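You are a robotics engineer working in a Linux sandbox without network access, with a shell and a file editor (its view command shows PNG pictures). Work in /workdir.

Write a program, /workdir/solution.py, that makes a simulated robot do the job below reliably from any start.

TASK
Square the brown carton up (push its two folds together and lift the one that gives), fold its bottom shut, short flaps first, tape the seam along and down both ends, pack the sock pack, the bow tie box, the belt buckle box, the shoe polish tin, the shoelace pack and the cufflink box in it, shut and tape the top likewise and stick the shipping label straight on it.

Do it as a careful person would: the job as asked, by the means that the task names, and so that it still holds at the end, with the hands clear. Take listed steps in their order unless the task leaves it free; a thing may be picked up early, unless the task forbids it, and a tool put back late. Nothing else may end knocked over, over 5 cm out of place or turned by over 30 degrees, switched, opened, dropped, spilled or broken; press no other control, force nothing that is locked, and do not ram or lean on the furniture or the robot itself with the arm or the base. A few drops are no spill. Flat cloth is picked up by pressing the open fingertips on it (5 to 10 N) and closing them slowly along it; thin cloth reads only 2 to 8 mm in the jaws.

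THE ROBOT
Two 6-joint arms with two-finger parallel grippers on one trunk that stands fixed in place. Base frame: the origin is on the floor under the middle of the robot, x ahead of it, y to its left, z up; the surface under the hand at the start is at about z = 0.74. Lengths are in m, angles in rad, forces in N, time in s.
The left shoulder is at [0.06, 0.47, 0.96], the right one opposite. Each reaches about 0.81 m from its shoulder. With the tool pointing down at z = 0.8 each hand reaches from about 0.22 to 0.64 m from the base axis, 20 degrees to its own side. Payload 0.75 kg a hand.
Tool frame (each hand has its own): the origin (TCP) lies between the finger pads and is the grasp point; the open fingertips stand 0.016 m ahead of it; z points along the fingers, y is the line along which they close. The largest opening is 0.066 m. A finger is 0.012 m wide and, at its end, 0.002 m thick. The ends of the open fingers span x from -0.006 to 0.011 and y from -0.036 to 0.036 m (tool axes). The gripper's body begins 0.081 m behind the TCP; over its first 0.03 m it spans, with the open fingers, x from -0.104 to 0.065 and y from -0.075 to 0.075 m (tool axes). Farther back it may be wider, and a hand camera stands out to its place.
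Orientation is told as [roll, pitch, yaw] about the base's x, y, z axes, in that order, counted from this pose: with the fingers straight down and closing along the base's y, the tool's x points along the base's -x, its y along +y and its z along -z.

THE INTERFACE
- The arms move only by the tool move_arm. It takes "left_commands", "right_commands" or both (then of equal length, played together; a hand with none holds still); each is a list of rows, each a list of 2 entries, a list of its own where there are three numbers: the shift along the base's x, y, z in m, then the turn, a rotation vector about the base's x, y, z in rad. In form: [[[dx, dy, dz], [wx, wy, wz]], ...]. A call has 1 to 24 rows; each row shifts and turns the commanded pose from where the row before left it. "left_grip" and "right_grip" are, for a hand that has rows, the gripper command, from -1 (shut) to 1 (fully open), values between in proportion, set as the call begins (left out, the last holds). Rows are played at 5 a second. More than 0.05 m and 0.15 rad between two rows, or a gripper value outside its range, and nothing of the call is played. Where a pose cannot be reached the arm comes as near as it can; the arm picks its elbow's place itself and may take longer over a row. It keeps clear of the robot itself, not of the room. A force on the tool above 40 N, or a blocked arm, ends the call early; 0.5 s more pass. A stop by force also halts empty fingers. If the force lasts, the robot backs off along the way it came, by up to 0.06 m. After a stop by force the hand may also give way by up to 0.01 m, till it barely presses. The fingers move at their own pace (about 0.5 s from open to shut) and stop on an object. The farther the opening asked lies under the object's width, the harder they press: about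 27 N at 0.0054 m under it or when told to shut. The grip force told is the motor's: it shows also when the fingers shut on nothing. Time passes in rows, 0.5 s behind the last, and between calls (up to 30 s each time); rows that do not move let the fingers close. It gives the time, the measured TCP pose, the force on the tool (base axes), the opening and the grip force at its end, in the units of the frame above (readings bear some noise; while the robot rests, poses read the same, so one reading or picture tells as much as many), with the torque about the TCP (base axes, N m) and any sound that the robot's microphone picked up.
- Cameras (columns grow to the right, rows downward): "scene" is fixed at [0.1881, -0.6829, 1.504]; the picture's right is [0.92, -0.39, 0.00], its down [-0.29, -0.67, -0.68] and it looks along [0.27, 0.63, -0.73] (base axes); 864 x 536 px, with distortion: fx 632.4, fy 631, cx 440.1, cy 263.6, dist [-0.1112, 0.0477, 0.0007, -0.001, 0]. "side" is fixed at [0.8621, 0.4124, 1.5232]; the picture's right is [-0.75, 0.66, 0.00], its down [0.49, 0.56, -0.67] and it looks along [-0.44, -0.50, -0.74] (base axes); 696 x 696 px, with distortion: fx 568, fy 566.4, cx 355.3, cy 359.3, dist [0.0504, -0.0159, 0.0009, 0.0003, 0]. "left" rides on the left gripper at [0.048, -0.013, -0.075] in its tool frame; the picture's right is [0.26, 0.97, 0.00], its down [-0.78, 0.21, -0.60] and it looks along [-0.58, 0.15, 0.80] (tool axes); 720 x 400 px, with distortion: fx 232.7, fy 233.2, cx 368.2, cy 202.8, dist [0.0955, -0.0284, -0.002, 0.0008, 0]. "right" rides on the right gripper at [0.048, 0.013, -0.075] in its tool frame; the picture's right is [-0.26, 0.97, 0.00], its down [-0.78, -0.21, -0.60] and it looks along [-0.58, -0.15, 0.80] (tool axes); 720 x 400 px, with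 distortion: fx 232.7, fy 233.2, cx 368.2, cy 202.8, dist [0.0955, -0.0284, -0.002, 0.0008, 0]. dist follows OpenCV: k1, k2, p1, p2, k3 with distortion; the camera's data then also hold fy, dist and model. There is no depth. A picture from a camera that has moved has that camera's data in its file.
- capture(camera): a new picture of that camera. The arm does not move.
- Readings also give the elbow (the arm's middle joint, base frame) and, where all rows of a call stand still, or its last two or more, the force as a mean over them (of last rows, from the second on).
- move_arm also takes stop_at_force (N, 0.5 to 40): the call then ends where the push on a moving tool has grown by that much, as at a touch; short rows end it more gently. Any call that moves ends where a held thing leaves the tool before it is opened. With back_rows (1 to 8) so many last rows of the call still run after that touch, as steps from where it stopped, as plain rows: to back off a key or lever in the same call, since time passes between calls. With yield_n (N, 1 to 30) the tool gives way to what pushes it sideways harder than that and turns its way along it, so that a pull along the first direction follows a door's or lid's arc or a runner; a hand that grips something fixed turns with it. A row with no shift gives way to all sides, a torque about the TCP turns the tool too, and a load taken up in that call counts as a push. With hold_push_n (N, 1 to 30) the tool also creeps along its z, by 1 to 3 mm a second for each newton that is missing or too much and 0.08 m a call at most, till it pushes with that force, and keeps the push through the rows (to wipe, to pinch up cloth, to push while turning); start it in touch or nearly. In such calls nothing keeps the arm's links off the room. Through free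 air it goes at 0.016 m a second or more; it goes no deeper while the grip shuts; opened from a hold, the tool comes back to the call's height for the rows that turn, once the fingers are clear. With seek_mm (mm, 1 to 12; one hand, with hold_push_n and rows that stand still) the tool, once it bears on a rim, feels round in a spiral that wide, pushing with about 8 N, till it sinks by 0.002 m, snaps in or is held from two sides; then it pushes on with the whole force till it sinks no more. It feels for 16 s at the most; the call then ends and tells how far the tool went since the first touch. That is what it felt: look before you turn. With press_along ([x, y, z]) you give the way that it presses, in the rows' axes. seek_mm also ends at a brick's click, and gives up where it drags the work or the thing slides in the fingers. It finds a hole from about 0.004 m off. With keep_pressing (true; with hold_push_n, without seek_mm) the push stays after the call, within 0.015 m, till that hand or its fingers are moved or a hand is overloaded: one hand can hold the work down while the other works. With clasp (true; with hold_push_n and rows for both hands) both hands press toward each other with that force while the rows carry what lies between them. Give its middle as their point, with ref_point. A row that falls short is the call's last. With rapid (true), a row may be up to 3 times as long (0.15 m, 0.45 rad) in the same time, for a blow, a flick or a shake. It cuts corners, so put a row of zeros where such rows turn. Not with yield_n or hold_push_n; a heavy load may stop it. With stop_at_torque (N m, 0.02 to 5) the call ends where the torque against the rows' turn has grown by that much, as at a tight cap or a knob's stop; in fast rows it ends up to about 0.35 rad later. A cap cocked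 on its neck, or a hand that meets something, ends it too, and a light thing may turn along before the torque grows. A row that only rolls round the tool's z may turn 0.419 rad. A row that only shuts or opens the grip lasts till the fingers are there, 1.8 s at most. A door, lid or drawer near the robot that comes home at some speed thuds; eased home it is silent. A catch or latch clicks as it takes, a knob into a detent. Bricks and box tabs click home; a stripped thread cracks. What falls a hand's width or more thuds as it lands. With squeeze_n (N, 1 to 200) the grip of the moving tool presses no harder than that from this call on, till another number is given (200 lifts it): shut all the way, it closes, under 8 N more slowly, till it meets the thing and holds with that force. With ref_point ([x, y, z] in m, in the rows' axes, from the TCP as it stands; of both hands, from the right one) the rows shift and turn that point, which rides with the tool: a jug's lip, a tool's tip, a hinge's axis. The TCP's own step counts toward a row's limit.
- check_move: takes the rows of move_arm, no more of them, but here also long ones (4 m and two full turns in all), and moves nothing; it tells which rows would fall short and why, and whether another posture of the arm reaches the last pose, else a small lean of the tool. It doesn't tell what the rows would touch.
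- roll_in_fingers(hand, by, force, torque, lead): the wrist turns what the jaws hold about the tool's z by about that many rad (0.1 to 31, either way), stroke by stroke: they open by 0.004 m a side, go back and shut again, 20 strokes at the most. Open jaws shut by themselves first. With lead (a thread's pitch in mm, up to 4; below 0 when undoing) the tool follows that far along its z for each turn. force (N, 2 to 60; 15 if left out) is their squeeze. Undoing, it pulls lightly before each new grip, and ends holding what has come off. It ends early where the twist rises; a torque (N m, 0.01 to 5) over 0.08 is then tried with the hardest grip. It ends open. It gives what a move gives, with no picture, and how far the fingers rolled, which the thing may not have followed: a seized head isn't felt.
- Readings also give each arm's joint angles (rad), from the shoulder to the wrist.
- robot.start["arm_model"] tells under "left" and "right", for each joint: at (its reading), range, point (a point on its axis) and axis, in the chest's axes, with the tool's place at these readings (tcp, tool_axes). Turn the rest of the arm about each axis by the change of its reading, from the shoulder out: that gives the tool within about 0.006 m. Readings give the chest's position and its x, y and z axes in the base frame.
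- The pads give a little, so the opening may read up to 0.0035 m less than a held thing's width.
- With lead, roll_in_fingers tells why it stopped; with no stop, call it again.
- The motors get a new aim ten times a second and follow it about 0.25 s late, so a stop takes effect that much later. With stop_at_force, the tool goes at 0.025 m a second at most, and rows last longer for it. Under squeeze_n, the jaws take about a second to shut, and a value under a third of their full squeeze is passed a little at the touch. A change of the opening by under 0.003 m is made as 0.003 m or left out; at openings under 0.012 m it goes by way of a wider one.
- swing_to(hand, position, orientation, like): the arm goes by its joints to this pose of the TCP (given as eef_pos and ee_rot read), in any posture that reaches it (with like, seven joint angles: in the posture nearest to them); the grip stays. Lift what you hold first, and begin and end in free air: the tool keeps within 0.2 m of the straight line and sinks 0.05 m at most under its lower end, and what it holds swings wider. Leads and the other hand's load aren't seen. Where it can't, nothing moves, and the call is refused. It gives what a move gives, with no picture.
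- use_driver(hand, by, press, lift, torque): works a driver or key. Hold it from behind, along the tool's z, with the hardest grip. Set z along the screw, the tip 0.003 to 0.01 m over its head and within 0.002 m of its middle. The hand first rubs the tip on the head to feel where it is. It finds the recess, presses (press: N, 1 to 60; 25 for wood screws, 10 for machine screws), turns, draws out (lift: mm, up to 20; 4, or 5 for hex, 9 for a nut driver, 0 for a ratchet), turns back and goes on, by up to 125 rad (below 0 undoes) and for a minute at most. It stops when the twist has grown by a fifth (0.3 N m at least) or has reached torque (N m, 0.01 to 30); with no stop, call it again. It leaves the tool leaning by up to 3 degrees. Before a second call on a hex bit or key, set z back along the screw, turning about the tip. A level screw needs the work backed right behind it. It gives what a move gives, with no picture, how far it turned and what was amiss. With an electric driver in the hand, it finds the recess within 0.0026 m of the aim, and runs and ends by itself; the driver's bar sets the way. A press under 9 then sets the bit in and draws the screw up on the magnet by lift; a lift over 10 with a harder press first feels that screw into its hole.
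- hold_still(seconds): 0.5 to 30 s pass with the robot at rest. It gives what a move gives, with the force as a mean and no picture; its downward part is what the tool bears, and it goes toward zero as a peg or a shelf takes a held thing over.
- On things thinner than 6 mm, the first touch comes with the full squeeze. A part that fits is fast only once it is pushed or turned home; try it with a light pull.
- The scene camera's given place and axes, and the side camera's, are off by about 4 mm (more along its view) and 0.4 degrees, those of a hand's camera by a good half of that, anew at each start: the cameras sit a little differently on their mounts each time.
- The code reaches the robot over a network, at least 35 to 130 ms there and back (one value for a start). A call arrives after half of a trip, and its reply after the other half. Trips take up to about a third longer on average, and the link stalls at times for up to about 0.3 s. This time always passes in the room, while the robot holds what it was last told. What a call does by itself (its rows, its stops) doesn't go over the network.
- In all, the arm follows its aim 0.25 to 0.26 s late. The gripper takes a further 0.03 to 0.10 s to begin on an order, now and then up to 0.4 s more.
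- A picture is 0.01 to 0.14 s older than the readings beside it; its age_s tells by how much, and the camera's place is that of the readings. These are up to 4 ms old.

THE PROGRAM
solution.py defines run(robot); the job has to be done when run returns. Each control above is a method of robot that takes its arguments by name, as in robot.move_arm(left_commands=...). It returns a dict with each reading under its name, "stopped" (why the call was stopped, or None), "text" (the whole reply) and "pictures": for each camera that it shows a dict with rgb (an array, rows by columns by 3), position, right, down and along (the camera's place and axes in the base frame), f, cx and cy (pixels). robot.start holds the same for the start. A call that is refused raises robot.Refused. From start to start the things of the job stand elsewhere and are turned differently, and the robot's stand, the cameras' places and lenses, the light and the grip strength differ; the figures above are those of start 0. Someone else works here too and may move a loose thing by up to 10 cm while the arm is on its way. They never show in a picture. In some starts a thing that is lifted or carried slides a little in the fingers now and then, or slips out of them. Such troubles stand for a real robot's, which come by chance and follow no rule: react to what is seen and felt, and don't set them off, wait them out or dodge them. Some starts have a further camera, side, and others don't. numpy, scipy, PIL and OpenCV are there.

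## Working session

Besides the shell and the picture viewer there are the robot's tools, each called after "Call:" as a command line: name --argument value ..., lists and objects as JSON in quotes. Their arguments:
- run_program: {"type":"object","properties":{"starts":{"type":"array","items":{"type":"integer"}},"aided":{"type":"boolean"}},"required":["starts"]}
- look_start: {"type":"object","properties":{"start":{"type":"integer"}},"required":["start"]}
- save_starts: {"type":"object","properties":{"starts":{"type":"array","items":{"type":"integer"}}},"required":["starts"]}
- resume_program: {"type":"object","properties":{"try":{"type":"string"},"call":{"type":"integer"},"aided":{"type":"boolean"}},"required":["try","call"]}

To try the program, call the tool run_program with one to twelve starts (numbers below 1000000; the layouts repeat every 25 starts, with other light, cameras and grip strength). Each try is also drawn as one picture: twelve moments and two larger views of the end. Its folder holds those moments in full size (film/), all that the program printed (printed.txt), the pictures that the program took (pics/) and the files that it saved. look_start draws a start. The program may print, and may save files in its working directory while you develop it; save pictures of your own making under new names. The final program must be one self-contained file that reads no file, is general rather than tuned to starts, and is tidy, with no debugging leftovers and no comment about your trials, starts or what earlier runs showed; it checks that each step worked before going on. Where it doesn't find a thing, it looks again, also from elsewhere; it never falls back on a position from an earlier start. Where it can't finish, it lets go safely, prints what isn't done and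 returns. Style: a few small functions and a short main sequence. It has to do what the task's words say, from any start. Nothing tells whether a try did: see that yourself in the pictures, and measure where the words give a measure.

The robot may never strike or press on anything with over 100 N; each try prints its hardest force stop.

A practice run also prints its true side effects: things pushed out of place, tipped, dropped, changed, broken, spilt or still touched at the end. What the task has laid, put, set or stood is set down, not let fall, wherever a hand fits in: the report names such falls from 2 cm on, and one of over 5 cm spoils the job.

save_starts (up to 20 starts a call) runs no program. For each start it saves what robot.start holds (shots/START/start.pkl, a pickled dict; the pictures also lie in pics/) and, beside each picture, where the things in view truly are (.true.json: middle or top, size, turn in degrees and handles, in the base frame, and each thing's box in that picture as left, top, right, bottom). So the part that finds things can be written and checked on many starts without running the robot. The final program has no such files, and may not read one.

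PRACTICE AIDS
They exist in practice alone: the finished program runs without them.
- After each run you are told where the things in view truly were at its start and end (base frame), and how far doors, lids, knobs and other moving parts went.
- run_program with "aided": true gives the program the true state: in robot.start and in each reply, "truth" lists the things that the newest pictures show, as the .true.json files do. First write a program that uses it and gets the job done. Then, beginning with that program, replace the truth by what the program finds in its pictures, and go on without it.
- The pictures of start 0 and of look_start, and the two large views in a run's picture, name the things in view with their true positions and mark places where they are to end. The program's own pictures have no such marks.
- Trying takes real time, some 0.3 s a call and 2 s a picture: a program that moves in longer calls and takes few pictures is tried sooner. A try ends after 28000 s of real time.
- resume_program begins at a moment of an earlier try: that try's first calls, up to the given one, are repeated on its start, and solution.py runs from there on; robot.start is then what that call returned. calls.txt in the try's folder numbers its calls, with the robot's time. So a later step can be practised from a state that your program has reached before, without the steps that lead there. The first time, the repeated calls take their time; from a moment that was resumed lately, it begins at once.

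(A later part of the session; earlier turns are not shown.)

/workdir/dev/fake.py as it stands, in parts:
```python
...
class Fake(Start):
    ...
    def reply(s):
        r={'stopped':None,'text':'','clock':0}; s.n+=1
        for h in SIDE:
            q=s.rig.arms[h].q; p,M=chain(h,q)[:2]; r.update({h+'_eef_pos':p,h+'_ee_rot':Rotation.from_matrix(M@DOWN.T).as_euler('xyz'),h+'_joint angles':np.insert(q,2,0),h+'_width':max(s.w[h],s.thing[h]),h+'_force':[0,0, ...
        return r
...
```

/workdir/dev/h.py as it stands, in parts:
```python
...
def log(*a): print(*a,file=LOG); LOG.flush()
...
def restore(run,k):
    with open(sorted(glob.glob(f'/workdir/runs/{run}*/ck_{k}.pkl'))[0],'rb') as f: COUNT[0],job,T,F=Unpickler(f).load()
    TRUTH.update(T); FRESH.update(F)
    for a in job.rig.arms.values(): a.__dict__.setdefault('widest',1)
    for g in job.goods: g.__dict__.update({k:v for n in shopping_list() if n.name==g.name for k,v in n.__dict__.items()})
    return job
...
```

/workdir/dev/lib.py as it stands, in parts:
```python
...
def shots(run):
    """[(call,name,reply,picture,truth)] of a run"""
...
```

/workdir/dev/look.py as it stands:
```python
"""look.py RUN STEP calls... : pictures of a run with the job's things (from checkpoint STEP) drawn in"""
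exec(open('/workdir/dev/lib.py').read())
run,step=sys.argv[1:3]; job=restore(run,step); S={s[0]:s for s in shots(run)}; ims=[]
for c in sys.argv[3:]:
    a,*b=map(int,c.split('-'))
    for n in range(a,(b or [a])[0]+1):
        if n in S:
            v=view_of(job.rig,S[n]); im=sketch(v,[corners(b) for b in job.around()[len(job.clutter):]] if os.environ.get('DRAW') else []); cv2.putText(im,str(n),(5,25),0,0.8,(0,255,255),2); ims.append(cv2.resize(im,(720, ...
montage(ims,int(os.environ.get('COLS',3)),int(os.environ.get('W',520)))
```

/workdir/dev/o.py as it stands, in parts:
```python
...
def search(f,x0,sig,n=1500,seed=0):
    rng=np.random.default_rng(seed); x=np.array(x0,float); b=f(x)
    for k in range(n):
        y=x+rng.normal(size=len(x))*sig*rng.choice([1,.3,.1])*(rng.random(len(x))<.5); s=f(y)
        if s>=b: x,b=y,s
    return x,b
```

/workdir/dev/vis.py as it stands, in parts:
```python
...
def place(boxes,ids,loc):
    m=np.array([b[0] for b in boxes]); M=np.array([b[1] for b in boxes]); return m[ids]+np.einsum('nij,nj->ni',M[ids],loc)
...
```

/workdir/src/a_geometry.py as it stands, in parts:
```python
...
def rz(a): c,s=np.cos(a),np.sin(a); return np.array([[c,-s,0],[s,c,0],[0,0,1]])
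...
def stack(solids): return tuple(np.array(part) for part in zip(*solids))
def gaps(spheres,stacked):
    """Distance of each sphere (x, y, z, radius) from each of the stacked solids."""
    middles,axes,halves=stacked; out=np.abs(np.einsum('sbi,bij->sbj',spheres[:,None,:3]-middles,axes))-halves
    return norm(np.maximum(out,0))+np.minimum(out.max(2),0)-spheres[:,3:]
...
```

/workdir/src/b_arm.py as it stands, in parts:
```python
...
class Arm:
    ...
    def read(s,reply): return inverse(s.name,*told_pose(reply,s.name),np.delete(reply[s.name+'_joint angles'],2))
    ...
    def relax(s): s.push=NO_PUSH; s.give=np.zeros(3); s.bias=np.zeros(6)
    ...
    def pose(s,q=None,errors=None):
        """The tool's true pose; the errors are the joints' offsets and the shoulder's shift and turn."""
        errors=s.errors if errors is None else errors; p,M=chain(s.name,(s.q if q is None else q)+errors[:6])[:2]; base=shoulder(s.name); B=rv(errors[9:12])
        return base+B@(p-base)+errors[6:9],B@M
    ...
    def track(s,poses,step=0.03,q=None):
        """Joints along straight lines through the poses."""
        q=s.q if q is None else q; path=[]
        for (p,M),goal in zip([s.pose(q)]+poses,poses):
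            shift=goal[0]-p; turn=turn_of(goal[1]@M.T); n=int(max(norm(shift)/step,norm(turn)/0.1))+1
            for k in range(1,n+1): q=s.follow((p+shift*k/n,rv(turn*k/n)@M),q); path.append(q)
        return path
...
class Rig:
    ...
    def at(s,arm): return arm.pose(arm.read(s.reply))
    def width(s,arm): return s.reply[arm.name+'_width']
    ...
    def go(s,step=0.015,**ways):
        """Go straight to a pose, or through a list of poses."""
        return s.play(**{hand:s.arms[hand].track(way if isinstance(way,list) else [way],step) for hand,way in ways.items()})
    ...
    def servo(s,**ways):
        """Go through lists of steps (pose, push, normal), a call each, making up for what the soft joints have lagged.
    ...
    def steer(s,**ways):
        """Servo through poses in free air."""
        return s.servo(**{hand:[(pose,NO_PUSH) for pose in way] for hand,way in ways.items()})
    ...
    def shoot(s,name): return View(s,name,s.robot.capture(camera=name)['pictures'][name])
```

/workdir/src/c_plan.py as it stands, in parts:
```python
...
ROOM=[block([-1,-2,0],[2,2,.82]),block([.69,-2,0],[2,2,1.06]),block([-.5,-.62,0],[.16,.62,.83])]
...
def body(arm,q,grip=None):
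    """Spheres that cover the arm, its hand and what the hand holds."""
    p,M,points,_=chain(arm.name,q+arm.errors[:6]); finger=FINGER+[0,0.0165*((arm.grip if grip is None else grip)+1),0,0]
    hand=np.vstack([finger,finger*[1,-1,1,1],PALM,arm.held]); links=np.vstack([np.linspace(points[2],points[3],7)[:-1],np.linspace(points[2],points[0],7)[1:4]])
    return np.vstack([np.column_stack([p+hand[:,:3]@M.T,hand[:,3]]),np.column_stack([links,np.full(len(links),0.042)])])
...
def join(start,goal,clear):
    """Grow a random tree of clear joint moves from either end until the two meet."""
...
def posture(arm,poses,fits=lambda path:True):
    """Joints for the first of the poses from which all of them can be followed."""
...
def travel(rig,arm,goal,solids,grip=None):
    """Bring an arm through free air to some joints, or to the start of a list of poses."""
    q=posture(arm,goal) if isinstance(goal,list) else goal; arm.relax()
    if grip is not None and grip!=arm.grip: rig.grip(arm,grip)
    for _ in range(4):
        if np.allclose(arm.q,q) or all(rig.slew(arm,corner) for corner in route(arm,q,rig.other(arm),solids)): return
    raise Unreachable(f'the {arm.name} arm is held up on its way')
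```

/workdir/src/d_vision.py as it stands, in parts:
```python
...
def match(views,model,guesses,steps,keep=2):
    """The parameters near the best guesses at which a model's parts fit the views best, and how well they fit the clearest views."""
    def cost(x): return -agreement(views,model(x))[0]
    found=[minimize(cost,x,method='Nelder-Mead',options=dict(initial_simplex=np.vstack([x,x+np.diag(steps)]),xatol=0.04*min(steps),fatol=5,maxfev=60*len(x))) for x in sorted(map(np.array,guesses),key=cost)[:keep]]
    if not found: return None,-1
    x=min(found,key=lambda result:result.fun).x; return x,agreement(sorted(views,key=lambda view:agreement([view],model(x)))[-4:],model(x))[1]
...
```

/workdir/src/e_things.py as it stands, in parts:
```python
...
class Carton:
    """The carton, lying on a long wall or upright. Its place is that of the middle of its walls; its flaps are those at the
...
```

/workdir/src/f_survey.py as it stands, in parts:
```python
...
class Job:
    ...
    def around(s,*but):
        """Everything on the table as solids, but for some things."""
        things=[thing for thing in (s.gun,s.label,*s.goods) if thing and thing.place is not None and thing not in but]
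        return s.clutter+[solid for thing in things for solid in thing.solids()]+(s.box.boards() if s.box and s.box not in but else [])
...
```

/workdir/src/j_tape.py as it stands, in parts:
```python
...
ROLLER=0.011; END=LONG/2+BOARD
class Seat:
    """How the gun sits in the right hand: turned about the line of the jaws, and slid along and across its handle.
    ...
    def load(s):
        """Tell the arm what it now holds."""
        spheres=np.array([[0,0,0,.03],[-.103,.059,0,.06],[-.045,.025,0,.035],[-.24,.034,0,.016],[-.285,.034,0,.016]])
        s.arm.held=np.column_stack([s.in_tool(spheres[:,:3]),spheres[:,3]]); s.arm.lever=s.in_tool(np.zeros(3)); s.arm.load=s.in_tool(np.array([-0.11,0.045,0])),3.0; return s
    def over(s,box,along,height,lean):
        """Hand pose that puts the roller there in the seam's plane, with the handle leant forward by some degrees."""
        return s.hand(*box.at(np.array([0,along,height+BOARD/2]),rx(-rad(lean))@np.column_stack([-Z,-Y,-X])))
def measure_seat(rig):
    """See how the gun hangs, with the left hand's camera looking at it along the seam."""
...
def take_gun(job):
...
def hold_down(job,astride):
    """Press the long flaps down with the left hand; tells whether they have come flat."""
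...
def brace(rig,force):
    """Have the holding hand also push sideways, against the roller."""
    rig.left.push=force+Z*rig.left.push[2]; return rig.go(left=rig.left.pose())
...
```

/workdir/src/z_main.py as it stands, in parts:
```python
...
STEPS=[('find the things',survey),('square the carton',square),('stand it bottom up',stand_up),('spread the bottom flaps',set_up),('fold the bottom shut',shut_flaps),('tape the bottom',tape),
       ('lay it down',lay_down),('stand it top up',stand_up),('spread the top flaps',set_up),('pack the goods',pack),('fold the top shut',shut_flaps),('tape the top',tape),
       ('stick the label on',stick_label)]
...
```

```bash
cd /workdir; ./rows 078_start0 409 490 | grep -v -E 'capture|^ rip'
```

```text
409 m l at [.136 .764 1.036] err [0 -4 0] w .066 F [-1.1, 2.0, .3]
410 m l at [.435 .107 1.035] err [126 134 10] w .066 F [-5.4, 7.3, -1.7]
411 m l at [.312 -.024 1.026] err [2 3 1] w .066 F [-2.4, 1.8, -2.0]
412 m l at [.311 -.024 1.005] err [1 3 0] w .066 F [.8, -.7, 4.0]
413 m l at [.31 -.025 .978] err [0 1 -12] push [-0. -0. -7.] w .066 F [-.2, 1.5, 6.3]
414 m l at [.309 -.025 .969] err [0 1 -6] push [-0. -0. -9.2] w .066 F [1.3, -2.1, 8.2]
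415 m l at [.31 -.025 .956] err [0 2 -4] push [-0. -0. -11.5] w .0653 F [.0, .0, 11.0]
416 m l at [.308 -.027 .952] err [-1 -1 2] push [-0. -0. -17.] w .0653 F [-3.3, 6.0, 2.7]
417 m l at [.308 -.027 .952] err [-1 -1 0] push [-0. -0. -17.] w .0653 F [-1.9, 2.5, 19.8]
418 m l at [.308 -.027 .952] err [-2 -1 0] push [-0. -0. -20.] w .0653 F [-4.4, 5.5, 22.7]
419 m l at [.308 -.027 .952] err [-1 -1 0] push [-0. -0. -20.] w .0653 F [-4.2, 4.0, 22.8]
420 m l at [.308 -.027 .952] err [-1 -1 0] push [-0. -0. -23.] w .0653 F [-2.3, 3.2, 26.4]
421 m l at [.308 -.027 .952] err [-1 -1 0] push [-0. -0. -23.] w .0653 F [-4.2, 2.1, 26.5]
## 421 hold_down True 0s
422 m r at [.285 -.244 1.071] err [87 -68 -18] w .0 F [-1.4, -5.3, -3.0]
423 m r at [.196 -.178 1.085] err [-2 -3 -4] w .0 F [1.8, -5.7, -4.5]
425 m r at [.344 -.292 1.081] err [-1 -3 -2] w .0 F [-6.9, .3, -5.3]
427 m r at [.18 -.741 1.029] err [31 12 0] w .0 F [1.6, -4.6, 3.1]
428 m r at [.148 -.752 1.027] err [-2 2 -1] w .0 F [2.1, -6.4, 4.0]
## 429 box 86640 U .68 1s [.385 -.073] 59.5 c88 [88 93 90 92] ERR [0 5 0] 2.5 | ([.339, -.152, .879], -33.0, 90) wall 89 bot 91 98 91 97 top 2 0 -0 .
430 m r at [.147 -.751 1.027] err [-3 2 -2] w .0529 F [.6, -2.1, -.3]
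431 m r at [.445 -.529 .861] err [2 -18 35] w .0529 F [2.1, -1.8, 4.0]
432 m r at [.441 -.512 .825] err [-2 -1 -1] w .0529 F [2.0, -1.8, 4.1]
## 434 tape gun True .39 .3s [.52 -.477 .114] ERR [-8 4] 2
435 m r at [.436 -.512 .766] err [-3 -1 0] w .0529 F [-5.4, -.3, 5.1]
436 m r at [.438 -.512 .765] err [-1 0 -1] w .0529 F [-6.6, -.6, 5.0]
437 m r at [.439 -.51 .765] err [0 1 -1] w .0219 F [-6.2, 1.0, 3.5]
438 m r at [.442 -.512 .828] err [3 -1 -18] w .0 F [-.7, -1.1, .2]
 !! 438 ['stopped in row 5 (right hand): the held thing left the tool; the commanded pose is now the measured one']
439 m r at [.443 -.512 .831] err [2 1 4] w .0529 F [1.1, -.2, -7.0]
440 m r at [.44 -.508 .83] err [1 3 4] w .0529 F [2.0, .7, 3.4]
## 442 tape gun True .41 .4s [.52 -.477 .175] ERR [-8 3] 1
443 m r at [.442 -.515 .77] err [2 1 4] w .0529 F [-6.5, -.2, 5.2]
444 m r at [.442 -.517 .766] err [1 -1 0] w .0529 F [-5.9, .2, 5.3]
445 m r at [.442 -.517 .766] err [1 -1 0] w .0219 F [-6.4, .7, 4.2]
446 m r at [.441 -.517 .846] err [0 -1 0] w .0219 F [7.6, -1.9, -11.2]
447 s r at [.466 -.499 .869] err [-1 1 1] w .0219 F [-1.7, -.5, -8.9]
448 m r at [.563 -.292 1.116] err [4 -30 -84] w .0219 F [1.3, -.6, -9.4]
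449 m r at [.557 -.263 1.197] err [-2 0 -3] w .0219 F [1.1, -.2, -1.0]
450 m r at [.566 -.177 1.144] err [-5 2 -1] w .0219 F [-15.2, -5.1, -11.5]
## 452 seat [.253 -0. -.001] .36
453 m r at [.567 -.179 1.096] err [-4 -1 1] w .0219 F [-16.7, -7.6, -11.6]
454 m r at [.571 -.177 1.055] err [0 2 -2] w .0219 F [16.9, 7.0, -.4]
455 m r at [.563 -.173 1.054] err [1 1 -3] w .0219 F [18.2, 7.7, .1]
456 m l at [.311 -.029 .961] err [2 -3 9] push [1.7 -1. -23.] w .066 F [-.5, -2.5, 4.5]
457 m r at [.559 -.173 1.057] err [0 -2 0] w .0219 F [18.7, 6.1, .2]
458 m r at [.556 -.171 1.058] err [1 -1 0] w .0219 F [19.5, 6.7, -.2]
459 m r at [.554 -.17 1.057] err [2 -3 -1] push [-1.1 .7 0.] w .0219 F [19.2, 6.2, -.5]
460 m r at [.551 -.167 1.058] err [2 -2 1] push [-2.3 1.4 0.] w .0219 F [2.0, 5.2, -.8]
461 m r at [.542 -.159 1.058] err [-3 4 0] push [-3.4 2. 0.] w .0221 F [18.7, 5.2, -.8]
462 m r at [.539 -.157 1.057] err [-3 5 0] push [-3.4 2. 0.] w .0221 F [19.6, 5.9, -1.1]
463 m r at [.537 -.157 1.057] err [-1 2 0] push [-3.4 2. 0.] w .0221 F [19.6, 5.6, -.9]
464 m r at [.536 -.159 1.057] err [1 -2 0] push [-3.4 2. 0.] w .0221 F [19.8, 4.9, -1.4]
465 m r at [.534 -.159 1.057] err [2 -4 0] push [-3.4 2. 0.] w .0221 F [19.5, 4.0, -1.6]
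466 m r at [.524 -.147 1.057] err [-4 6 0] push [-3.4 2. 0.] w .0221 F [17.7, 6.0, -1.3]
467 m r at [.52 -.145 1.058] err [-5 6 1] push [-3.4 2. 0.] w .0221 F [17.4, 6.7, -.7]
468 m r at [.519 -.147 1.057] err [-2 2 0] push [-3.4 2. 0.] w .0221 F [17.4, 6.7, -1.3]
469 m r at [.517 -.147 1.07] err [-4 2 2] push [-3.4 2. 0.] w .0221 F [2.1, -1.8, -1.6]
470 m r at [.519 -.147 1.08] err [-1 1 0] push [-3.4 2. 0.] w .0221 F [1.8, -1.3, -9.5]
471 m r at [.519 -.149 1.094] err [-1 -1 4] push [-3.4 2. 0.] w .0221 F [-3.1, -4.1, -1.4]
472 m r at [.518 -.148 1.106] err [-1 -1 4] push [-3.4 2. 0.] w .0221 F [-1.2, -6.6, -1.4]
473 m r at [.52 -.148 1.107] err [3 -1 -5] push [-3.4 2. 0.] w .0221 F [-12.5, -9.1, -1.6]
474 m r at [.519 -.149 1.123] err [2 -3 -1] push [-1.1 .7 0.] w .0219 F [-1.4, -6.4, -9.3]
475 m r at [.519 -.15 1.133] err [3 -4 -1] w .0219 F [-13.5, -6.5, -12.5]
476 m r at [.514 -.152 1.132] err [3 -8 -2] w .0219 F [17.7, 6.8, 3.6]
477 m r at [.512 -.151 1.133] err [0 -7 -2] w .0219 F [-4.0, -4.2, -11.4]
478 m r at [.511 -.15 1.116] err [6 -10 -12] push [-0. -0. -6.] w .0219 F [15.1, 5.3, 1.6]
479 m r at [.508 -.145 1.1] err [3 -6 -16] push [-0. -0. -6.] w .0219 F [17.4, 7.1, 1.4]
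480 m r at [.496 -.14 1.099] err [6 -9 -11] push [-0. -0. -6.] w .0223 F [17.9, 4.8, .8]
481 m r at [.468 -.116 1.107] err [-7 5 -4] push [-0. -0. -6.] w .0229 F [15.1, 6.7, 2.0]
482 m r at [.461 -.115 1.109] err [1 -2 -2] push [-0. -0. -6.] w .0228 F [16.0, 6.9, .5]
483 m r at [.453 -.113 1.111] err [8 -9 -1] push [-0. -0. -6.] w .0228 F [18.1, 5.0, .8]
484 m r at [.441 -.106 1.111] err [11 -11 -1] push [-0. -0. -6.] w .0236 F [19.4, 4.8, -.2]
485 m r at [.426 -.096 1.112] err [10 -9 -1] push [-0. -0. -6.] w .0252 F [2.9, 4.5, .9]
## 485 roll_up False 0s
486 m l at [.312 -.029 .963] err [3 -2 10] push [0. 0. -23.] w .066 F [.4, -1.0, 5.2]
487 m r at [.368 -.193 1.162] err [-1 -2 0] w .0217 F [7.5, 7.7, 1.4]
 !! 487 ['heard: snap']
488 m l at [.311 -.043 1.055] err [2 -17 53] w .066 F [1.1, .2, -5.4]
489 m l at [.345 .689 1.098] err [209 -79 62] w .066 F [6.1, 2.7, 3.3]
490 m l at [.14 .748 1.09] err [3 -20 54] w .066 F [3.0, 4.1, 3.9]
```

View /workdir/runs/078_start0/film.png

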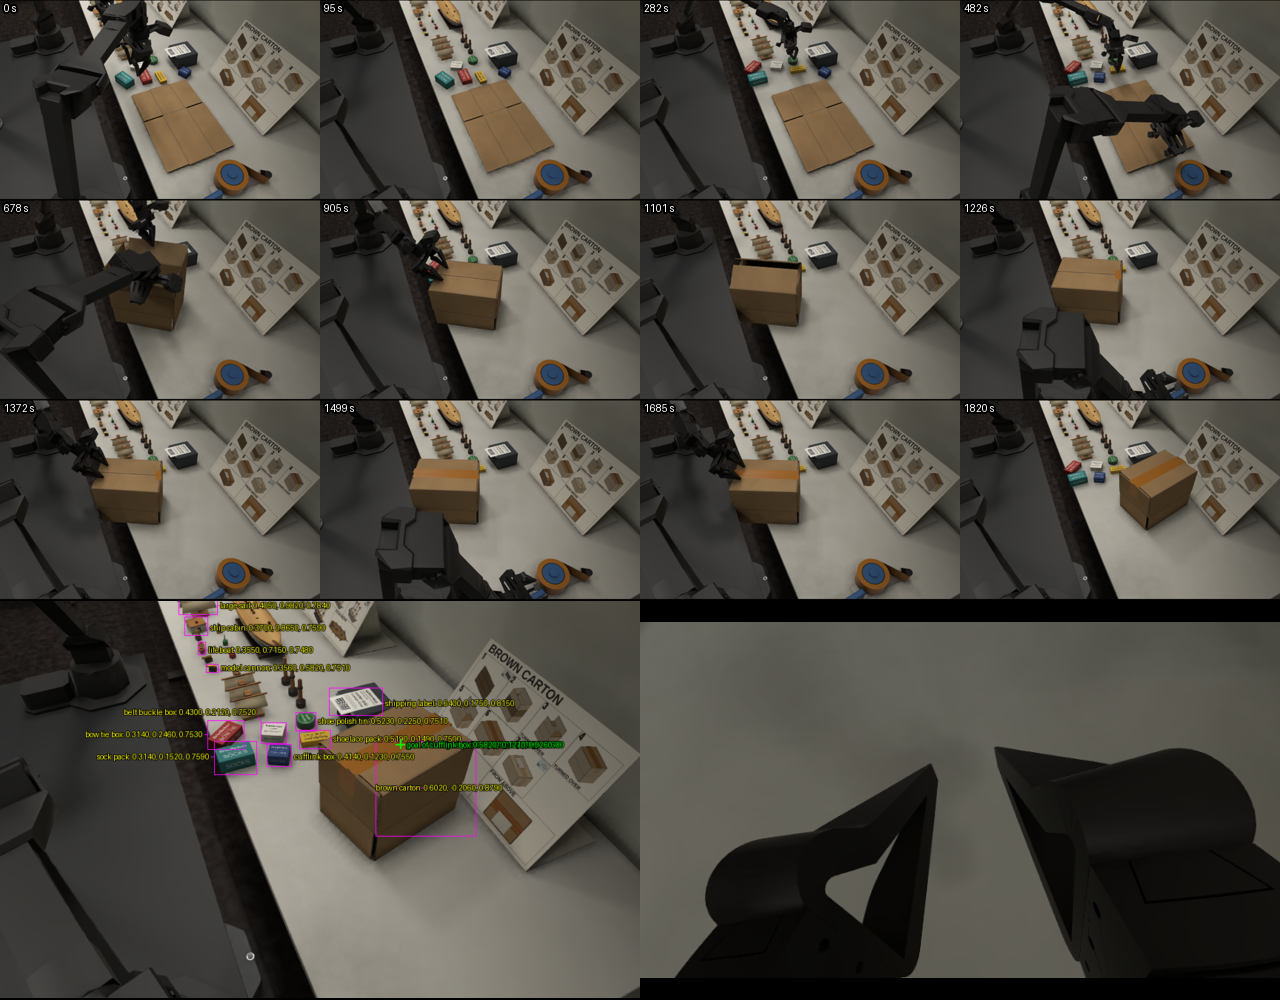

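```bash
cd /workdir; ./rows 078_start1 836 893 | grep -v -E 'capture' | sed 's/ F \[.*//' | awk '/^ rip/{printf " rip"; next} {printf "\n%s",$0}' | cut -c1-100; ./rows 078_start1 1010 1033 | grep -v -E 'capture| m l' | sed 's/ F \[.*//' | awk '/^ rip/{printf " rip"; next} {printf "\n%s",$0}' | cut -c1-100;  COLS=3 W=620 python3 dev/look.py 078_start1 5 920-944 | head -0; grep -E '^9[2-4][0-9] capture' runs/078_start1/log.txt | tr '\n' ' '
```

```text
836 m r at [.56 -.268 1.152] err [-14 -16 6] w .0218
837 m r at [.574 -.256 1.145] err [0 -3 0] w .0218
838 m r at [.557 -.19 1.146] err [-3 0 1] w .0218
## 840 seat [.212 -.007 0.] .61
841 m r at [.561 -.194 1.104] err [0 -3 1] w .0218
842 m r at [.561 -.191 1.062] err [0 0 -3] w .0218
843 m r at [.554 -.186 1.064] err [1 0 -1] w .0218
844 m l at [.304 -.027 .949] err [1 0 0] push [1.7 -1.1 -17.] w .065
845 m r at [.549 -.185 1.065] err [0 -1 0] w .0218
846 m r at [.547 -.183 1.064] err [1 -2 -1] w .0218
847 m r at [.543 -.182 1.066] err [1 -3 1] push [-1.1 .7 0.] w .0219
848 m r at [.54 -.178 1.064] err [1 -1 -1] push [-2.2 1.5 0.] w .0221
849 m r at [.534 -.172 1.073] err [-5 4 -2] push [-3.4 2.2 0.] w .0229
850 m r at [.534 -.172 1.087] err [-4 4 0] push [-3.4 2.2 0.] w .0229
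851 m r at [.534 -.171 1.101] err [-4 4 3] push [-3.4 2.2 0.] w .0229
852 m r at [.533 -.172 1.11] err [-3 3 2] push [-3.4 2.2 0.] w .023
853 m r at [.534 -.172 1.119] err [-2 2 -1] push [-3.4 2.2 0.] w .0229
854 m r at [.537 -.175 1.131] err [2 -1 0] push [-1.1 .7 0.] w .0225
855 m r at [.536 -.177 1.142] err [3 -3 1] w .0219
856 m r at [.534 -.176 1.142] err [4 -5 1] w .0218 rip
857 m r at [.528 -.171 1.143] err [-2 -1 1] w .0218
858 m r at [.528 -.172 1.14] err [-1 -1 6] push [-0. -0. -6.] w .022
859 m r at [.527 -.173 1.14] err [-2 -3 -1] push [-0. -0. -6.] w .022
860 m r at [.514 -.159 1.14] err [4 -1 -1] push [-0. -0. -6.] w .022 rip
861 m r at [.492 -.147 1.142] err [1 -1 1] push [-0. -0. -6.] w .022
862 m r at [.473 -.134 1.144] err [0 -1 1] push [-0. -0. -6.] w .022 rip
863 m r at [.455 -.122 1.145] err [1 -1 0] push [-0. -0. -6.] w .022 rip
864 m r at [.435 -.109 1.146] err [0 0 1] push [-0. -0. -6.] w .022 rip
865 m r at [.416 -.097 1.148] err [0 0 1] push [-0. -0. -6.] w .022 rip
866 m r at [.399 -.086 1.147] err [-1 0 0] push [-0. -0. -6.] w .022 rip
867 m r at [.385 -.076 1.148] err [1 0 1] push [-0. -0. -6.] w .022
## 867 roll_up True 0s
868 m l at [.305 -.027 .999] err [1 0 1] w .0659
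869 m l at [.288 .416 1.02] err [-1 -2 0] w .0659
870 m l at [.134 .762 1.022] err [-2 -4 -4] w .0659
871 m r at [.359 -.06 1.151] err [-1 1 1] push [-0. -0. -5.] w .022 rip
872 m r at [.314 -.028 1.152] err [0 2 1] push [-0. -0. -5.] w .0218
873 m r at [.267 -.001 1.143] err [-1 0 0] push [-0. -0. -5.] w .0218 rip
874 m r at [.223 .027 1.126] err [-2 -1 0] push [-0. -0. -5.] w .0218 rip
875 m r at [.185 .053 1.102] err [-1 0 0] push [-0. -0. -5.] w .0218
876 m r at [.15 .075 1.07] err [-1 -1 -2] push [-0. -0. -5.] w .0218
877 m l at [.134 .764 1.025] err [-2 -2 -1] w .0
878 m l at [.54 .498 1.056] err [138 530 65] w .0
879 m l at [.397 -.032 .992] err [-5 0 1] w .0
880 m l at [.398 -.034 .973] err [-4 -2 2] w .0
881 m l at [.398 -.033 .956] err [-5 -2 1] w .0
882 m l at [.398 -.034 .948] err [-5 -3 -3] push [-0. -0. -9.] w .0
883 m l at [.398 -.034 .948] err [-5 -3 0] push [-0. -0. -9.] w .0
## 883 hold_down True 0s
884 m r at [.146 .077 1.07] err [3 -4 0] push [-0. -0. -3.] w .0218
885 m r at [.133 .084 1.07] err [-1 -2 3] w .0218
886 m r at [.129 .089 1.054] err [-1 0 -1] w .0218 rip
887 m l at [.398 -.035 .948] err [-4 -3 0] push [-3.4 2.2 -9.] w .0
888 m r at [.145 .081 1.052] err [10 -5 -3] push [5. -3.3 -0.] w .0244 rip
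889 m r at [.146 .077 1.048] err [2 -4 -5] push [5. -3.3 -0.] w .0251
## 889 roll_down False 1s
890 m l at [.4 -.035 .948] err [-2 -4 0] push [0. 0. -9.] w .0
891 m r at [.091 -.019 1.099] err [2 -3 0] w .0255
 !! 891 ['heard: snap']
892 m l at [.4 -.032 .989] err [-3 0 -9] w .0
893 m l at [.496 .59 1.066] err [360 -176 40] w .0

1010 m r at [.227 .021 1.116] err [-1 0 0] push [-0. -0. -5.] w .0218 rip
1011 m r at [.186 .045 1.093] err [-3 -1 0] push [-0. -0. -5.] w .0218
1012 m r at [.155 .065 1.063] err [0 -2 -1] push [-0. -0. -5.] w .0218 rip
## 1019 hold_down True 0s
1020 m r at [.149 .068 1.064] err [2 -4 1] push [-0. -0. -3.] w .0218
1021 m r at [.139 .075 1.063] err [1 -3 2] w .0218
1022 m r at [.135 .079 1.049] err [1 -1 0] w .0218
1024 m r at [.148 .073 1.049] err [9 -4 0] push [5.1 -3.2 -0.] w .0236 rip
1025 m r at [.148 .07 1.046] err [1 -2 -1] push [5.1 -3.2 -0.] w .0237
1026 m r at [.149 .069 1.04] err [1 -3 6] push [5.1 -3.2 -0.] w .0237
1027 m r at [.149 .071 1.023] err [1 0 2] push [5.1 -3.2 -0.] w .0237 rip
1028 m r at [.149 .071 1.01] err [1 0 2] push [5.1 -3.2 -0.] w .0237
1029 m r at [.149 .071 .996] err [1 -1 1] push [5.1 -3.2 -0.] w .0239
## 1029 roll_down True 1s
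1031 m r at [.114 .089 1.] err [0 -3 5] w .0238
1032 m r at [.049 -0. 1.018] err [1 -5 3] w .0238
 !! 1032 ['heard: snap']
920 capture scene 922 capture left 926 capture right 930 capture right 932 capture right 935 capture left 937 capture left 942 capture right 
```

```bash
cd /workdir; grep -E '^(10[6-8][0-9]|120[0-9]|121[01]) capture' runs/078_start1/log.txt | tr '\n' ' '; COLS=3 W=620 python3 dev/look.py 078_start1 5 922 926 1063 1067 1205 1209
```

```text
1060 capture scene 1061 capture scene 1063 capture left 1067 capture right 1071 capture right 1073 capture right 1076 capture left 1078 capture left 1083 capture right 1201 capture scene 1202 capture scene 1204 capture left 1209 capture right 
```

View /workdir/v/m.png

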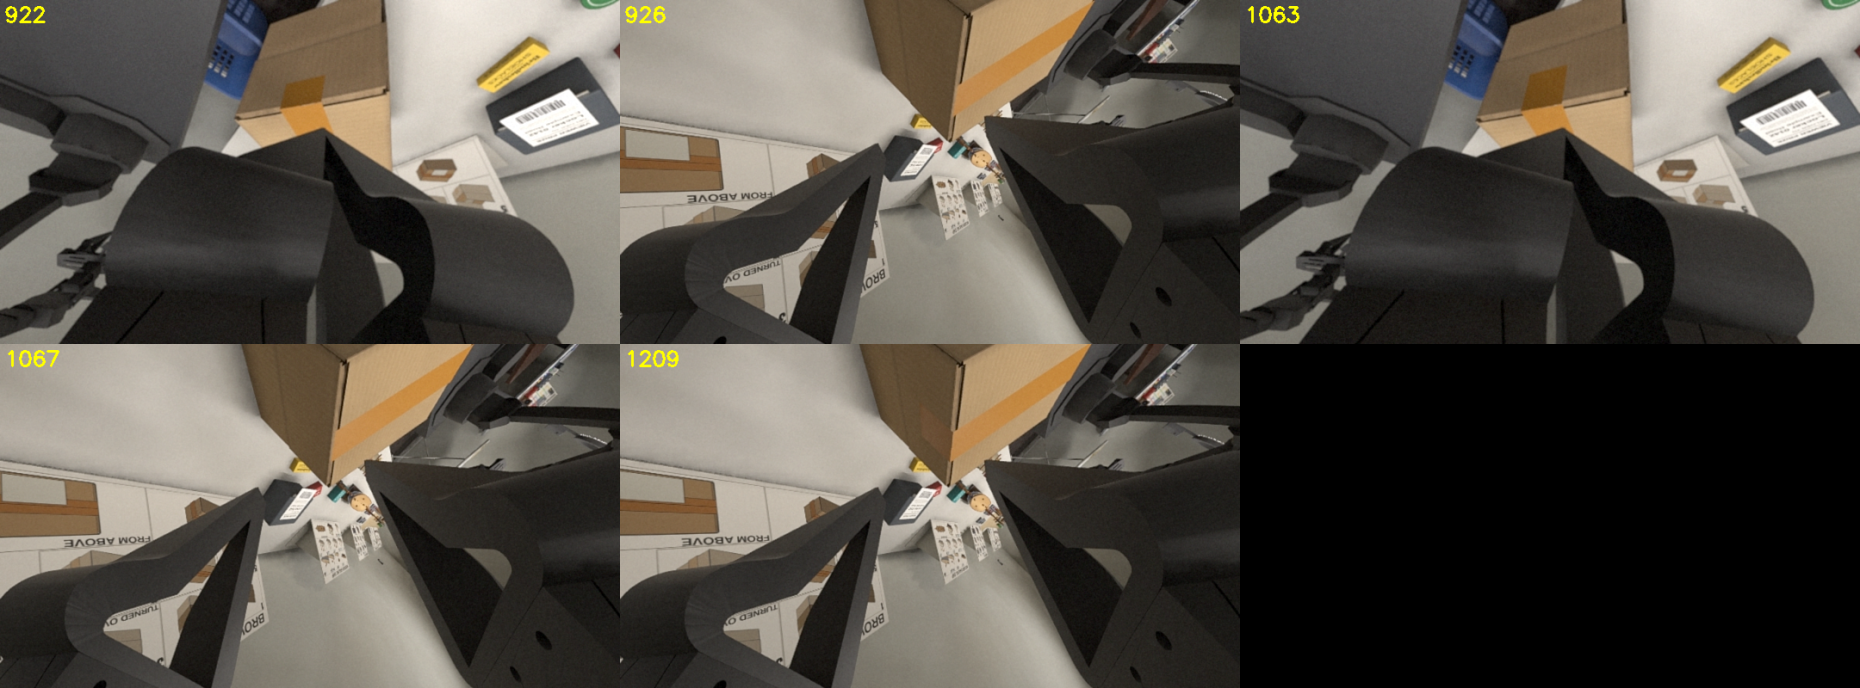

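```bash
cd /workdir; cat > dev/wall.py <<'EOF'
import re,sys,glob
for run in sys.argv[1:]:
  for d in sorted(glob.glob(f'/workdir/runs/{run}*')):
    L=open(d+'/log.txt').read().split('\n')
    for i,l in enumerate(L):
        if re.match(r'## \d+ seat',l):
            out=[]; w0=None
            for m in L[i+1:i+75]:
                if ' m r ' in m:
                    w=float(re.search(r' w ([\d.]+)',m).group(1)); w0=w0 or w; z=float(re.search(r'at \[\s*\S+\s+\S+\s+([\d.]+)',m).group(1)); out.append('%d'%round((w-w0)*1e4)+('^' if len(out)>3 and z-zl>0.005 else '')); zl=z
                    if re.search(r'push \[\S*\s+\S*\s+-6',m): break
                elif 'snap' in m: out[-1]+='S'
                elif 'rip' in m and 'grip' not in m: out[-1]+='R'
            g=re.search(r'\[(.*)\]',l).group(1).split()
            print(d.split('/')[-1],l.split()[1],g[0],' '.join(out[3:]))
EOF
python3 dev/wall.py 06[7-9] 07; grep -h -o 'right_grip_force[^,]*' runs/078_start1/printed.txt | head -2; python3 - <<'EOF'
import pickle,glob
for d in ('071_start24','075_start0','078_start0','078_start1'):
    f=open(f'/workdir/runs/{d}/shots.pkl','rb'); o=set()
    while True:
        try: s=pickle.load(f)
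        except EOFError: break
        if 0.02<s[2]['right_width']<0.023: o.add(s[2]['right_grip_force'])
    print(d,o)
EOF
```

```text
072_start24 746 0.275 0 0 0 1 5 10^S 10^ 10^ 10^ 10^ 4^ 0 0 0 1
075_start0 478 0.178 0 0 0 2 6 9^R 9^ 9^R 9^ 9^R 11^ 4^ 0 0 0
076_start0 957 0.251 0 0 0 0 5R 6^S 8^ 8^R 8^ 9^R 9^ 6^ 6 6 5
078_start0 452 0.253 0 0 0 0 2 2 2 2 2 2 2 2 2^ 2^ 2^ 2^ 2 0^ 0^ 0 0 0
078_start0 574 0.259 0 0 0 0 5 6^ 6^R 6^ 6^ 6^R 6^ 4^ 2 2 2
078_start0 683 0.229 0 0 0 4 8^ 9^R 9^ 9^ 9^ 9^ 0^R 0 0 0
078_start0 840 0.251 0 0 0 2 4 9^R 9^ 9^R 9^ 9R 9^ -2^ -2 -2 -2
078_start1 840 0.212 0 0 1 3 11^ 11^ 11^ 12^ 11^ 7^ 1^ 0R 0 2
078_start1 975 0.284 0 0 0 2 10 12^ 12^ 12 12^ 12^ 6^ 0^ 0 0 0
078_start1 1116 0.281 0 0 0 2 13 12^R 12^ 12R 12^ 12^ 5^ 0^ 0 0 1
071_start24 {28.0}
075_start0 {27.5}
078_start0 {27.1, 26.8, 27.0, 26.2}
078_start1 {19.9, 20.3, 20.4}
```

```bash
cd /workdir; cat > dev/g7.py <<'EOF'
exec(open('/workdir/dev/lib.py').read())
job=restore('078_start1',5); right=job.rig.right
for sealed in (False,True):
  for bench in ([.385,-.07,55],[.385,-.07,48],[.385,-.07,62],[.40,-.08,55]):
    box=Carton([*bench[:2],rad(bench[2])],True,sealed)
    for slip in (0.1,0.3):
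        seat=Seat(right,(slip,-0.003,0)); at=lambda *w:seat.over(box,*w); out=[]
        for lean in (-8,-20,-30,-40,-50):
            way=[at(-END-0.03,0.03,lean),at(-END-0.03,-0.06,lean),at(-END,-0.06,lean),at(-END,ROLLER,lean),at(0,ROLLER,0),at(END,ROLLER,63),at(END+0.03,-0.06,63)]
            try:
                q=posture(right,way); P=np.array(right.track(way[1:],q=q)); seat.load(); room=min(gaps(body(right,x),stack(ROOM[1:])).min() for x in P[:8])
                out.append(f'{lean}: q2 {P[:,2].min():.2f} q4 {np.abs(P[:,4]).min():.2f} q35 {np.abs(P[:,[3,5]]).max():.1f} r {room*1000:.0f}')
            except Unreachable as e: out.append(f'{lean}: -')
        print(sealed,bench,slip,' | '.join(out))
EOF
python3 dev/g7.py
```

```text
False [0.385, -0.07, 55] 0.1 -8: q2 1.10 q4 0.73 q35 1.3 r 57 | -20: q2 0.92 q4 0.73 q35 1.3 r 43 | -30: q2 0.72 q4 0.73 q35 1.3 r 21 | -40: - | -50: -
False [0.385, -0.07, 55] 0.3 -8: q2 0.73 q4 1.05 q35 1.2 r 57 | -20: - | -30: - | -40: - | -50: -
False [0.385, -0.07, 48] 0.1 -8: q2 0.62 q4 0.74 q35 1.2 r 75 | -20: q2 0.62 q4 0.77 q35 1.2 r 61 | -30: q2 0.62 q4 0.77 q35 1.2 r 52 | -40: q2 0.62 q4 0.77 q35 1.2 r 19 | -50: q2 0.62 q4 0.76 q35 1.2 r -29
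False [0.385, -0.07, 48] 0.3 -8: - | -20: - | -30: - | -40: - | -50: -
False [0.385, -0.07, 62] 0.1 -8: q2 0.83 q4 0.68 q35 1.3 r 43 | -20: - | -30: - | -40: - | -50: -
False [0.385, -0.07, 62] 0.3 -8: - | -20: - | -30: - | -40: - | -50: -
False [0.4, -0.08, 55] 0.1 -8: q2 1.04 q4 0.72 q35 1.3 r 42 | -20: q2 0.81 q4 0.72 q35 1.3 r 28 | -30: - | -40: - | -50: -
False [0.4, -0.08, 55] 0.3 -8: - | -20: - | -30: - | -40: - | -50: -
True [0.385, -0.07, 55] 0.1 -8: q2 1.16 q4 0.47 q35 1.3 r 57 | -20: q2 1.16 q4 0.47 q35 1.3 r 42 | -30: q2 1.01 q4 0.47 q35 1.3 r -8 | -40: q2 0.78 q4 0.47 q35 1.3 r -45 | -50: -
True [0.385, -0.07, 55] 0.3 -8: q2 0.83 q4 0.78 q35 1.2 r 57 | -20: q2 0.83 q4 0.78 q35 1.2 r 28 | -30: - | -40: - | -50: -
True [0.385, -0.07, 48] 0.1 -8: q2 0.72 q4 0.50 q35 1.3 r 74 | -20: q2 0.72 q4 0.50 q35 1.3 r 61 | -30: q2 0.72 q4 0.50 q35 1.3 r 20 | -40: q2 0.72 q4 0.50 q35 1.3 r -14 | -50: q2 0.72 q4 0.50 q35 1.3 r -42
True [0.385, -0.07, 48] 0.3 -8: - | -20: - | -30: - | -40: - | -50: -
True [0.385, -0.07, 62] 0.1 -8: q2 1.16 q4 0.43 q35 1.4 r 42 | -20: q2 0.87 q4 0.43 q35 1.4 r 21 | -30: - | -40: - | -50: -
True [0.385, -0.07, 62] 0.3 -8: q2 0.88 q4 0.73 q35 1.2 r 42 | -20: - | -30: - | -40: - | -50: -
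True [0.4, -0.08, 55] 0.1 -8: q2 1.24 q4 0.46 q35 1.3 r 42 | -20: q2 1.08 q4 0.46 q35 1.3 r 27 | -30: q2 0.89 q4 0.46 q35 1.3 r -22 | -40: - | -50: -
True [0.4, -0.08, 55] 0.3 -8: q2 0.95 q4 0.77 q35 1.2 r 42 | -20: q2 0.78 q4 0.77 q35 1.2 r 17 | -30: - | -40: - | -50: -
```

```bash
cd /workdir; cat > dev/x2.py <<'EOF'

def trial(job):
    rig=job.rig; right=rig.right; box=job.box; K=rz(box.place[2]); ahead=K@Y
    take_gun(job); hold_down(job,True); seat=Seat(right)
    def at(*where): return seat.over(box,*where)
    travel(rig,right,[at(-END-0.03,0.03,-8),at(-END-0.03,-0.06,-8),at(-END,ROLLER,-8),at(0,ROLLER,0),at(END,ROLLER,63),at(END+0.03,-0.06,63)],job.around(job.gun))
    brace(rig,-2*ahead)
    for n,(pry,lean) in enumerate([(0.8,-8),(1.2,-8),(1.6,-8),(2.0,-8),(2.4,-8),(0.8,-16),(1.2,-16),(1.6,-16),(2.0,-16),(1.6,-8),(2.0,-8)]):
        right.relax(); rig.go(right=at(-END-0.03,0.03,-8)); seat=measure_seat(rig)
        try:
            rig.steer(right=[at(-END-0.03,-0.02,lean),at(-END-0.03,-0.058,lean),at(-END-0.02,-0.058,lean)]); shut=rig.width(right); heard=[]
            for reach in np.arange(-END-0.016,-END+0.06,0.003):
                rig.servo(right=[(at(reach,-0.058,lean),np.interp(reach+END,[-0.012,0],[0,4])*ahead)]); heard.append('%d'%round((rig.width(right)-shut)*1e4)+'R'*('rip' in rig.reply['text'].replace('grip',''))+'S'*('snap' in rig.reply['text']))
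                if rig.width(right)-shut>pry/1000: break
            p,M=rig.at(right); adv=(p-at(-END-ROLLER,-0.058,lean)[0])@ahead
            if n in (1,3,4): rig.shoot('scene')
            for h in (-0.048,-0.038,-0.028,-0.018):
                rig.servo(right=[(at(reach,h,lean),4*ahead)]); heard.append('^%d'%round((rig.width(right)-shut)*1e4)+'R'*('rip' in rig.reply['text'].replace('grip',''))+'S'*('snap' in rig.reply['text']))
            right.relax(); rig.go(right=at(-END-0.03,-0.018,-8)); p,M=right.pose(); rig.go(right=(p+K@[-0.11,0.0,0.02],M)); heard.append('|'+'S'*('snap' in rig.reply['text'])); rig.go(right=(p,M))
            print(pry,lean,'w',shut,'adv %.0f'%(adv*1000),' '.join(heard[3:]))
        except Unreachable as e: print(pry,lean,e)
STEPS[5]=('trial',trial)
EOF
EXP=dev/x2.py ./mk 6 078_start1 5
```

```text
(no output)
```

Call:
resume_program --try "078_start1" --call 808 --aided true

```text
start 1: the program ran to its end; ended at 1991 s after 151 calls; force stops 0; side effects: none; picture: runs/079_start1/film.png
truly, at the start (base frame, m): brown carton middle [0.468, -0.1, 0.742], turned -65.0 degrees; sock pack middle [0.352, 0.13, 0.759], turned -177.0 degrees; brown carton inside top [0.425, -0.12, 0.828], turned -65.0 degrees; bow tie box middle [0.463, 0.122, 0.753], turned -141.0 degrees; belt buckle box middle [0.427, 0.224, 0.752], turned 52.0 degrees; shoe polish tin middle [0.511, 0.233, 0.751], turned -92.0 degrees; shoelace pack middle [0.561, 0.13, 0.75], turned -71.0 degrees; cufflink box middle [0.312, 0.27, 0.755], turned -97.0 degrees; shipping label middle [0.649, 0.141, 0.815], turned -82.0 degrees; small sail middle [0.405, 0.331, 0.779], turned -90.0 degrees; small sail middle [0.405, 0.386, 0.779], turned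 -90.0 degrees; brown carton left bottom flap middle [0.369, -0.108, 0.749], turned to 0.0 degrees (shut 90.0, open 0.0); topmast middle [0.54, 0.305, 0.783], turned -70.0 degrees; brown carton front bottom flap middle [0.381, -0.141, 0.742], turned to 0.0 degrees (shut 90.0, open 0.0); sail stand middle [0.405, 0.385, 0.77], turned -90.0 degrees; small sail middle [0.405, 0.441, 0.779], turned -90.0 degrees
truly, at the end (base frame, m): brown carton middle [0.343, -0.044, 0.879], turned -61.0 degrees; sock pack middle [0.574, 0.466, 0.759], turned 180.0 degrees; brown carton inside top [0.419, -0.002, 0.926], turned -61.0 degrees; bow tie box middle [0.625, 0.275, 0.753], turned 137.0 degrees; belt buckle box middle [0.318, 0.436, 0.752], turned 34.0 degrees; shoe polish tin middle [0.511, 0.233, 0.751], turned -92.0 degrees; shoelace pack middle [0.561, 0.13, 0.75], turned -71.0 degrees; cufflink box middle [0.312, 0.27, 0.755], turned -97.0 degrees; shipping label middle [0.649, 0.141, 0.815], turned -82.0 degrees; large sail middle [0.405, 0.981, 0.784], turned -90.0 degrees
truly, parts that move: brown carton left bottom flap turns from 90 (shut) to 0 (open) degrees: 0 at the start, 0 to 154.7 on the way, 91.6 at the end; brown carton front bottom flap turns from 90 (shut) to 0 (open) degrees: 0 at the start, -37.7 to 90.4 on the way, 90.3 at the end; brown carton left wall turns from 90 (shut) to 0 (open) degrees: 2 at the start, 2 to 92.6 on the way, 89.1 at the end; brown carton back bottom flap turns from 90 (shut) to 0 (open) degrees: 0 at the start, -41.6 to 90.4 on the way, 90.2 at the end; brown carton left top flap turns from 90 (shut) to 0 (open) degrees: 0 at the start, 0 to 1 on the way, 0.1 at the end; brown carton back wall turns from 90 (shut) to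 0 (open) degrees: 178 at the start, 45 to 178 on the way, 90.9 at the end; brown carton right bottom flap turns from 90 (shut) to 0 (open) degrees: -0 at the start, -0.2 to 162.4 on the way, 95.6 at the end; brown carton right wall turns from 90 (shut) to 0 (open) degrees: 2 at the start, 2 to 135 on the way, 88.9 at the end
0.8 -8 w 0.0218 adv 15 1 6 14 ^13 ^13 ^13 ^13 |
1.2 -8 w 0.0218 adv 17 1 4 11 10 13 ^14 ^14 ^14 ^14 |
1.6 -8 w 0.0218 adv 22 1 4 10 12 12 13 13 16 ^20R ^20 ^21R ^23 |S
FAILED 5 trial Unreachable('the right hand cannot reach [ 0.47 -0.1   1.13]')
```

```bash
cd /workdir; ./lg 079 | cut -c1-150; ./rows 079 900 950 | grep -v -E 'capture' | sed 's/ F \[.*//' | awk '/^ rip/{printf " rip"; next} {printf "\n%s",$0}' | cut -c1-100 | tail -32; COLS=3 W=620 python3 dev/look.py 079 5 825-960
```

```text
runs/079_start1
## STEP 5 trial at call 808 0s
## 813 tape gun True 0.43 0.4s [ 0.565 -0.466  0.192] ERR [-8 -3] 1
## 826 hold_down True 0s
## 834 seat [ 0.204 -0.01  -0.001] 0.63
## 853 seat [ 0.241 -0.018 -0.003] 0.72
## 875 seat [ 0.279 -0.021 -0.003] 0.74
   !! 895 ['heard: snap']
## TROUBLE 896 Unreachable('the right hand cannot reach [ 0.56 -0.19  1.17]') do>trial>go>track>follow>solve
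## 905 tape gun True 0.41 0.5s [ 0.59  -0.463  0.203] ERR [-8 -3] 2
## 926 box 129887 U 0.72 2s [ 0.406 -0.034] 41.1 c89 [54 94 42 97] ERR [ 0 -2  0] 0.1 | ([0.34, -0.088, 0.879], -49.0, 90) wall 89 bot 53 91 43 96 top
## 930 tape gun True 0.43 0.4s [ 0.589 -0.463  0.204] ERR [-8 -4] 2
## 942 hold_down True 0s
## FAILED 5 trial Unreachable('the right hand cannot reach [ 0.47 -0.1   1.13]') 
## TROUBLE 945 Unreachable('the right hand cannot reach [ 0.47 -0.1   1.13]') run>do>trial>travel>posture>posture>track>follow>solve
## 952 tape gun True 0.44 0.4s [ 0.568 -0.467  0.205] ERR [-7 -3] 2
  File "solution.py", line 262, in posture
  File "solution.py", line 105, in track
  File "solution.py", line 89, in follow
  File "solution.py", line 84, in solve
934 m r at [.511 -.506 .845] err [-1 -1 -1] w .0218
935 m l at [.394 .09 1.029] err [48 56 4] w .066
936 m l at [.345 .035 1.023] err [-2 1 -2] w .066
937 m l at [.345 .036 1.003] err [-2 1 -2] w .066
938 m l at [.344 .035 .977] err [-2 0 -13] push [-0. -0. -7.] w .066
939 m l at [.344 .033 .969] err [-3 -2 -6] push [-0. -0. -9.2] w .066
940 m l at [.345 .033 .957] err [-2 -1 -3] push [-0. -0. -11.5] w .0653
941 m l at [.346 .033 .948] err [-1 -1 -2] push [-0. -0. -17.] w .0649
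942 m l at [.346 .033 .948] err [-1 -1 0] push [-0. -0. -17.] w .0649
## 942 hold_down True 0s
## FAILED 5 trial Unreachable('the right hand cannot reach [.47 -.1 1.13]') 
 if not paths: raise trouble
 ^^^^^^^^^^^^^
 File "solution.py", line 262, in posture
 if not any(np.allclose(q,other) for other in seen): seen.append(q); paths.append(np.array([q]+arm.t
 ~~~~~~~~~^^^^^^^^^^^^^^^
 File "solution.py", line 105, in track
 for k in range(1,n+1): q=s.follow((p+shift*k/n,rv(turn*k/n)@M),q); path.append(q)
 ~~~~~~~~^^^^^^^^^^^^^^^^^^^^^^^^^^^^^^^^
 File "solution.py", line 89, in follow
 q=s.solve(pose,last)
 File "solution.py", line 84, in solve
 if (q<LOW+.03).any() or (q>HIGH-.03).any() or q[2]<.5: raise Unreachable(f'the {s.name} hand cannot
 ^^^^^^^^^^^^^^^^^^^^^^^^^^^^^^^^^^^^^^^^^^^^^^^^^^^^^^^^^^^^^^^^^^^^^^^
<run_path>.Unreachable: the right hand cannot reach [.47 -.1 1.13]

## TROUBLE 945 Unreachable('the right hand cannot reach [.47 -.1 1.13]') run>do>trial>travel>posture
946 m r at [.487 -.509 .857] err [0 -2 1] w .0218
947 m r at [.491 -.509 .775] err [5 -3 5] w .0218
948 m r at [.489 -.509 .766] err [3 -2 2] w .0219
949 m r at [.489 -.509 .766] err [3 -2 2] w .0528
950 m r at [.487 -.509 .828] err [1 -2 2] w .0528
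```

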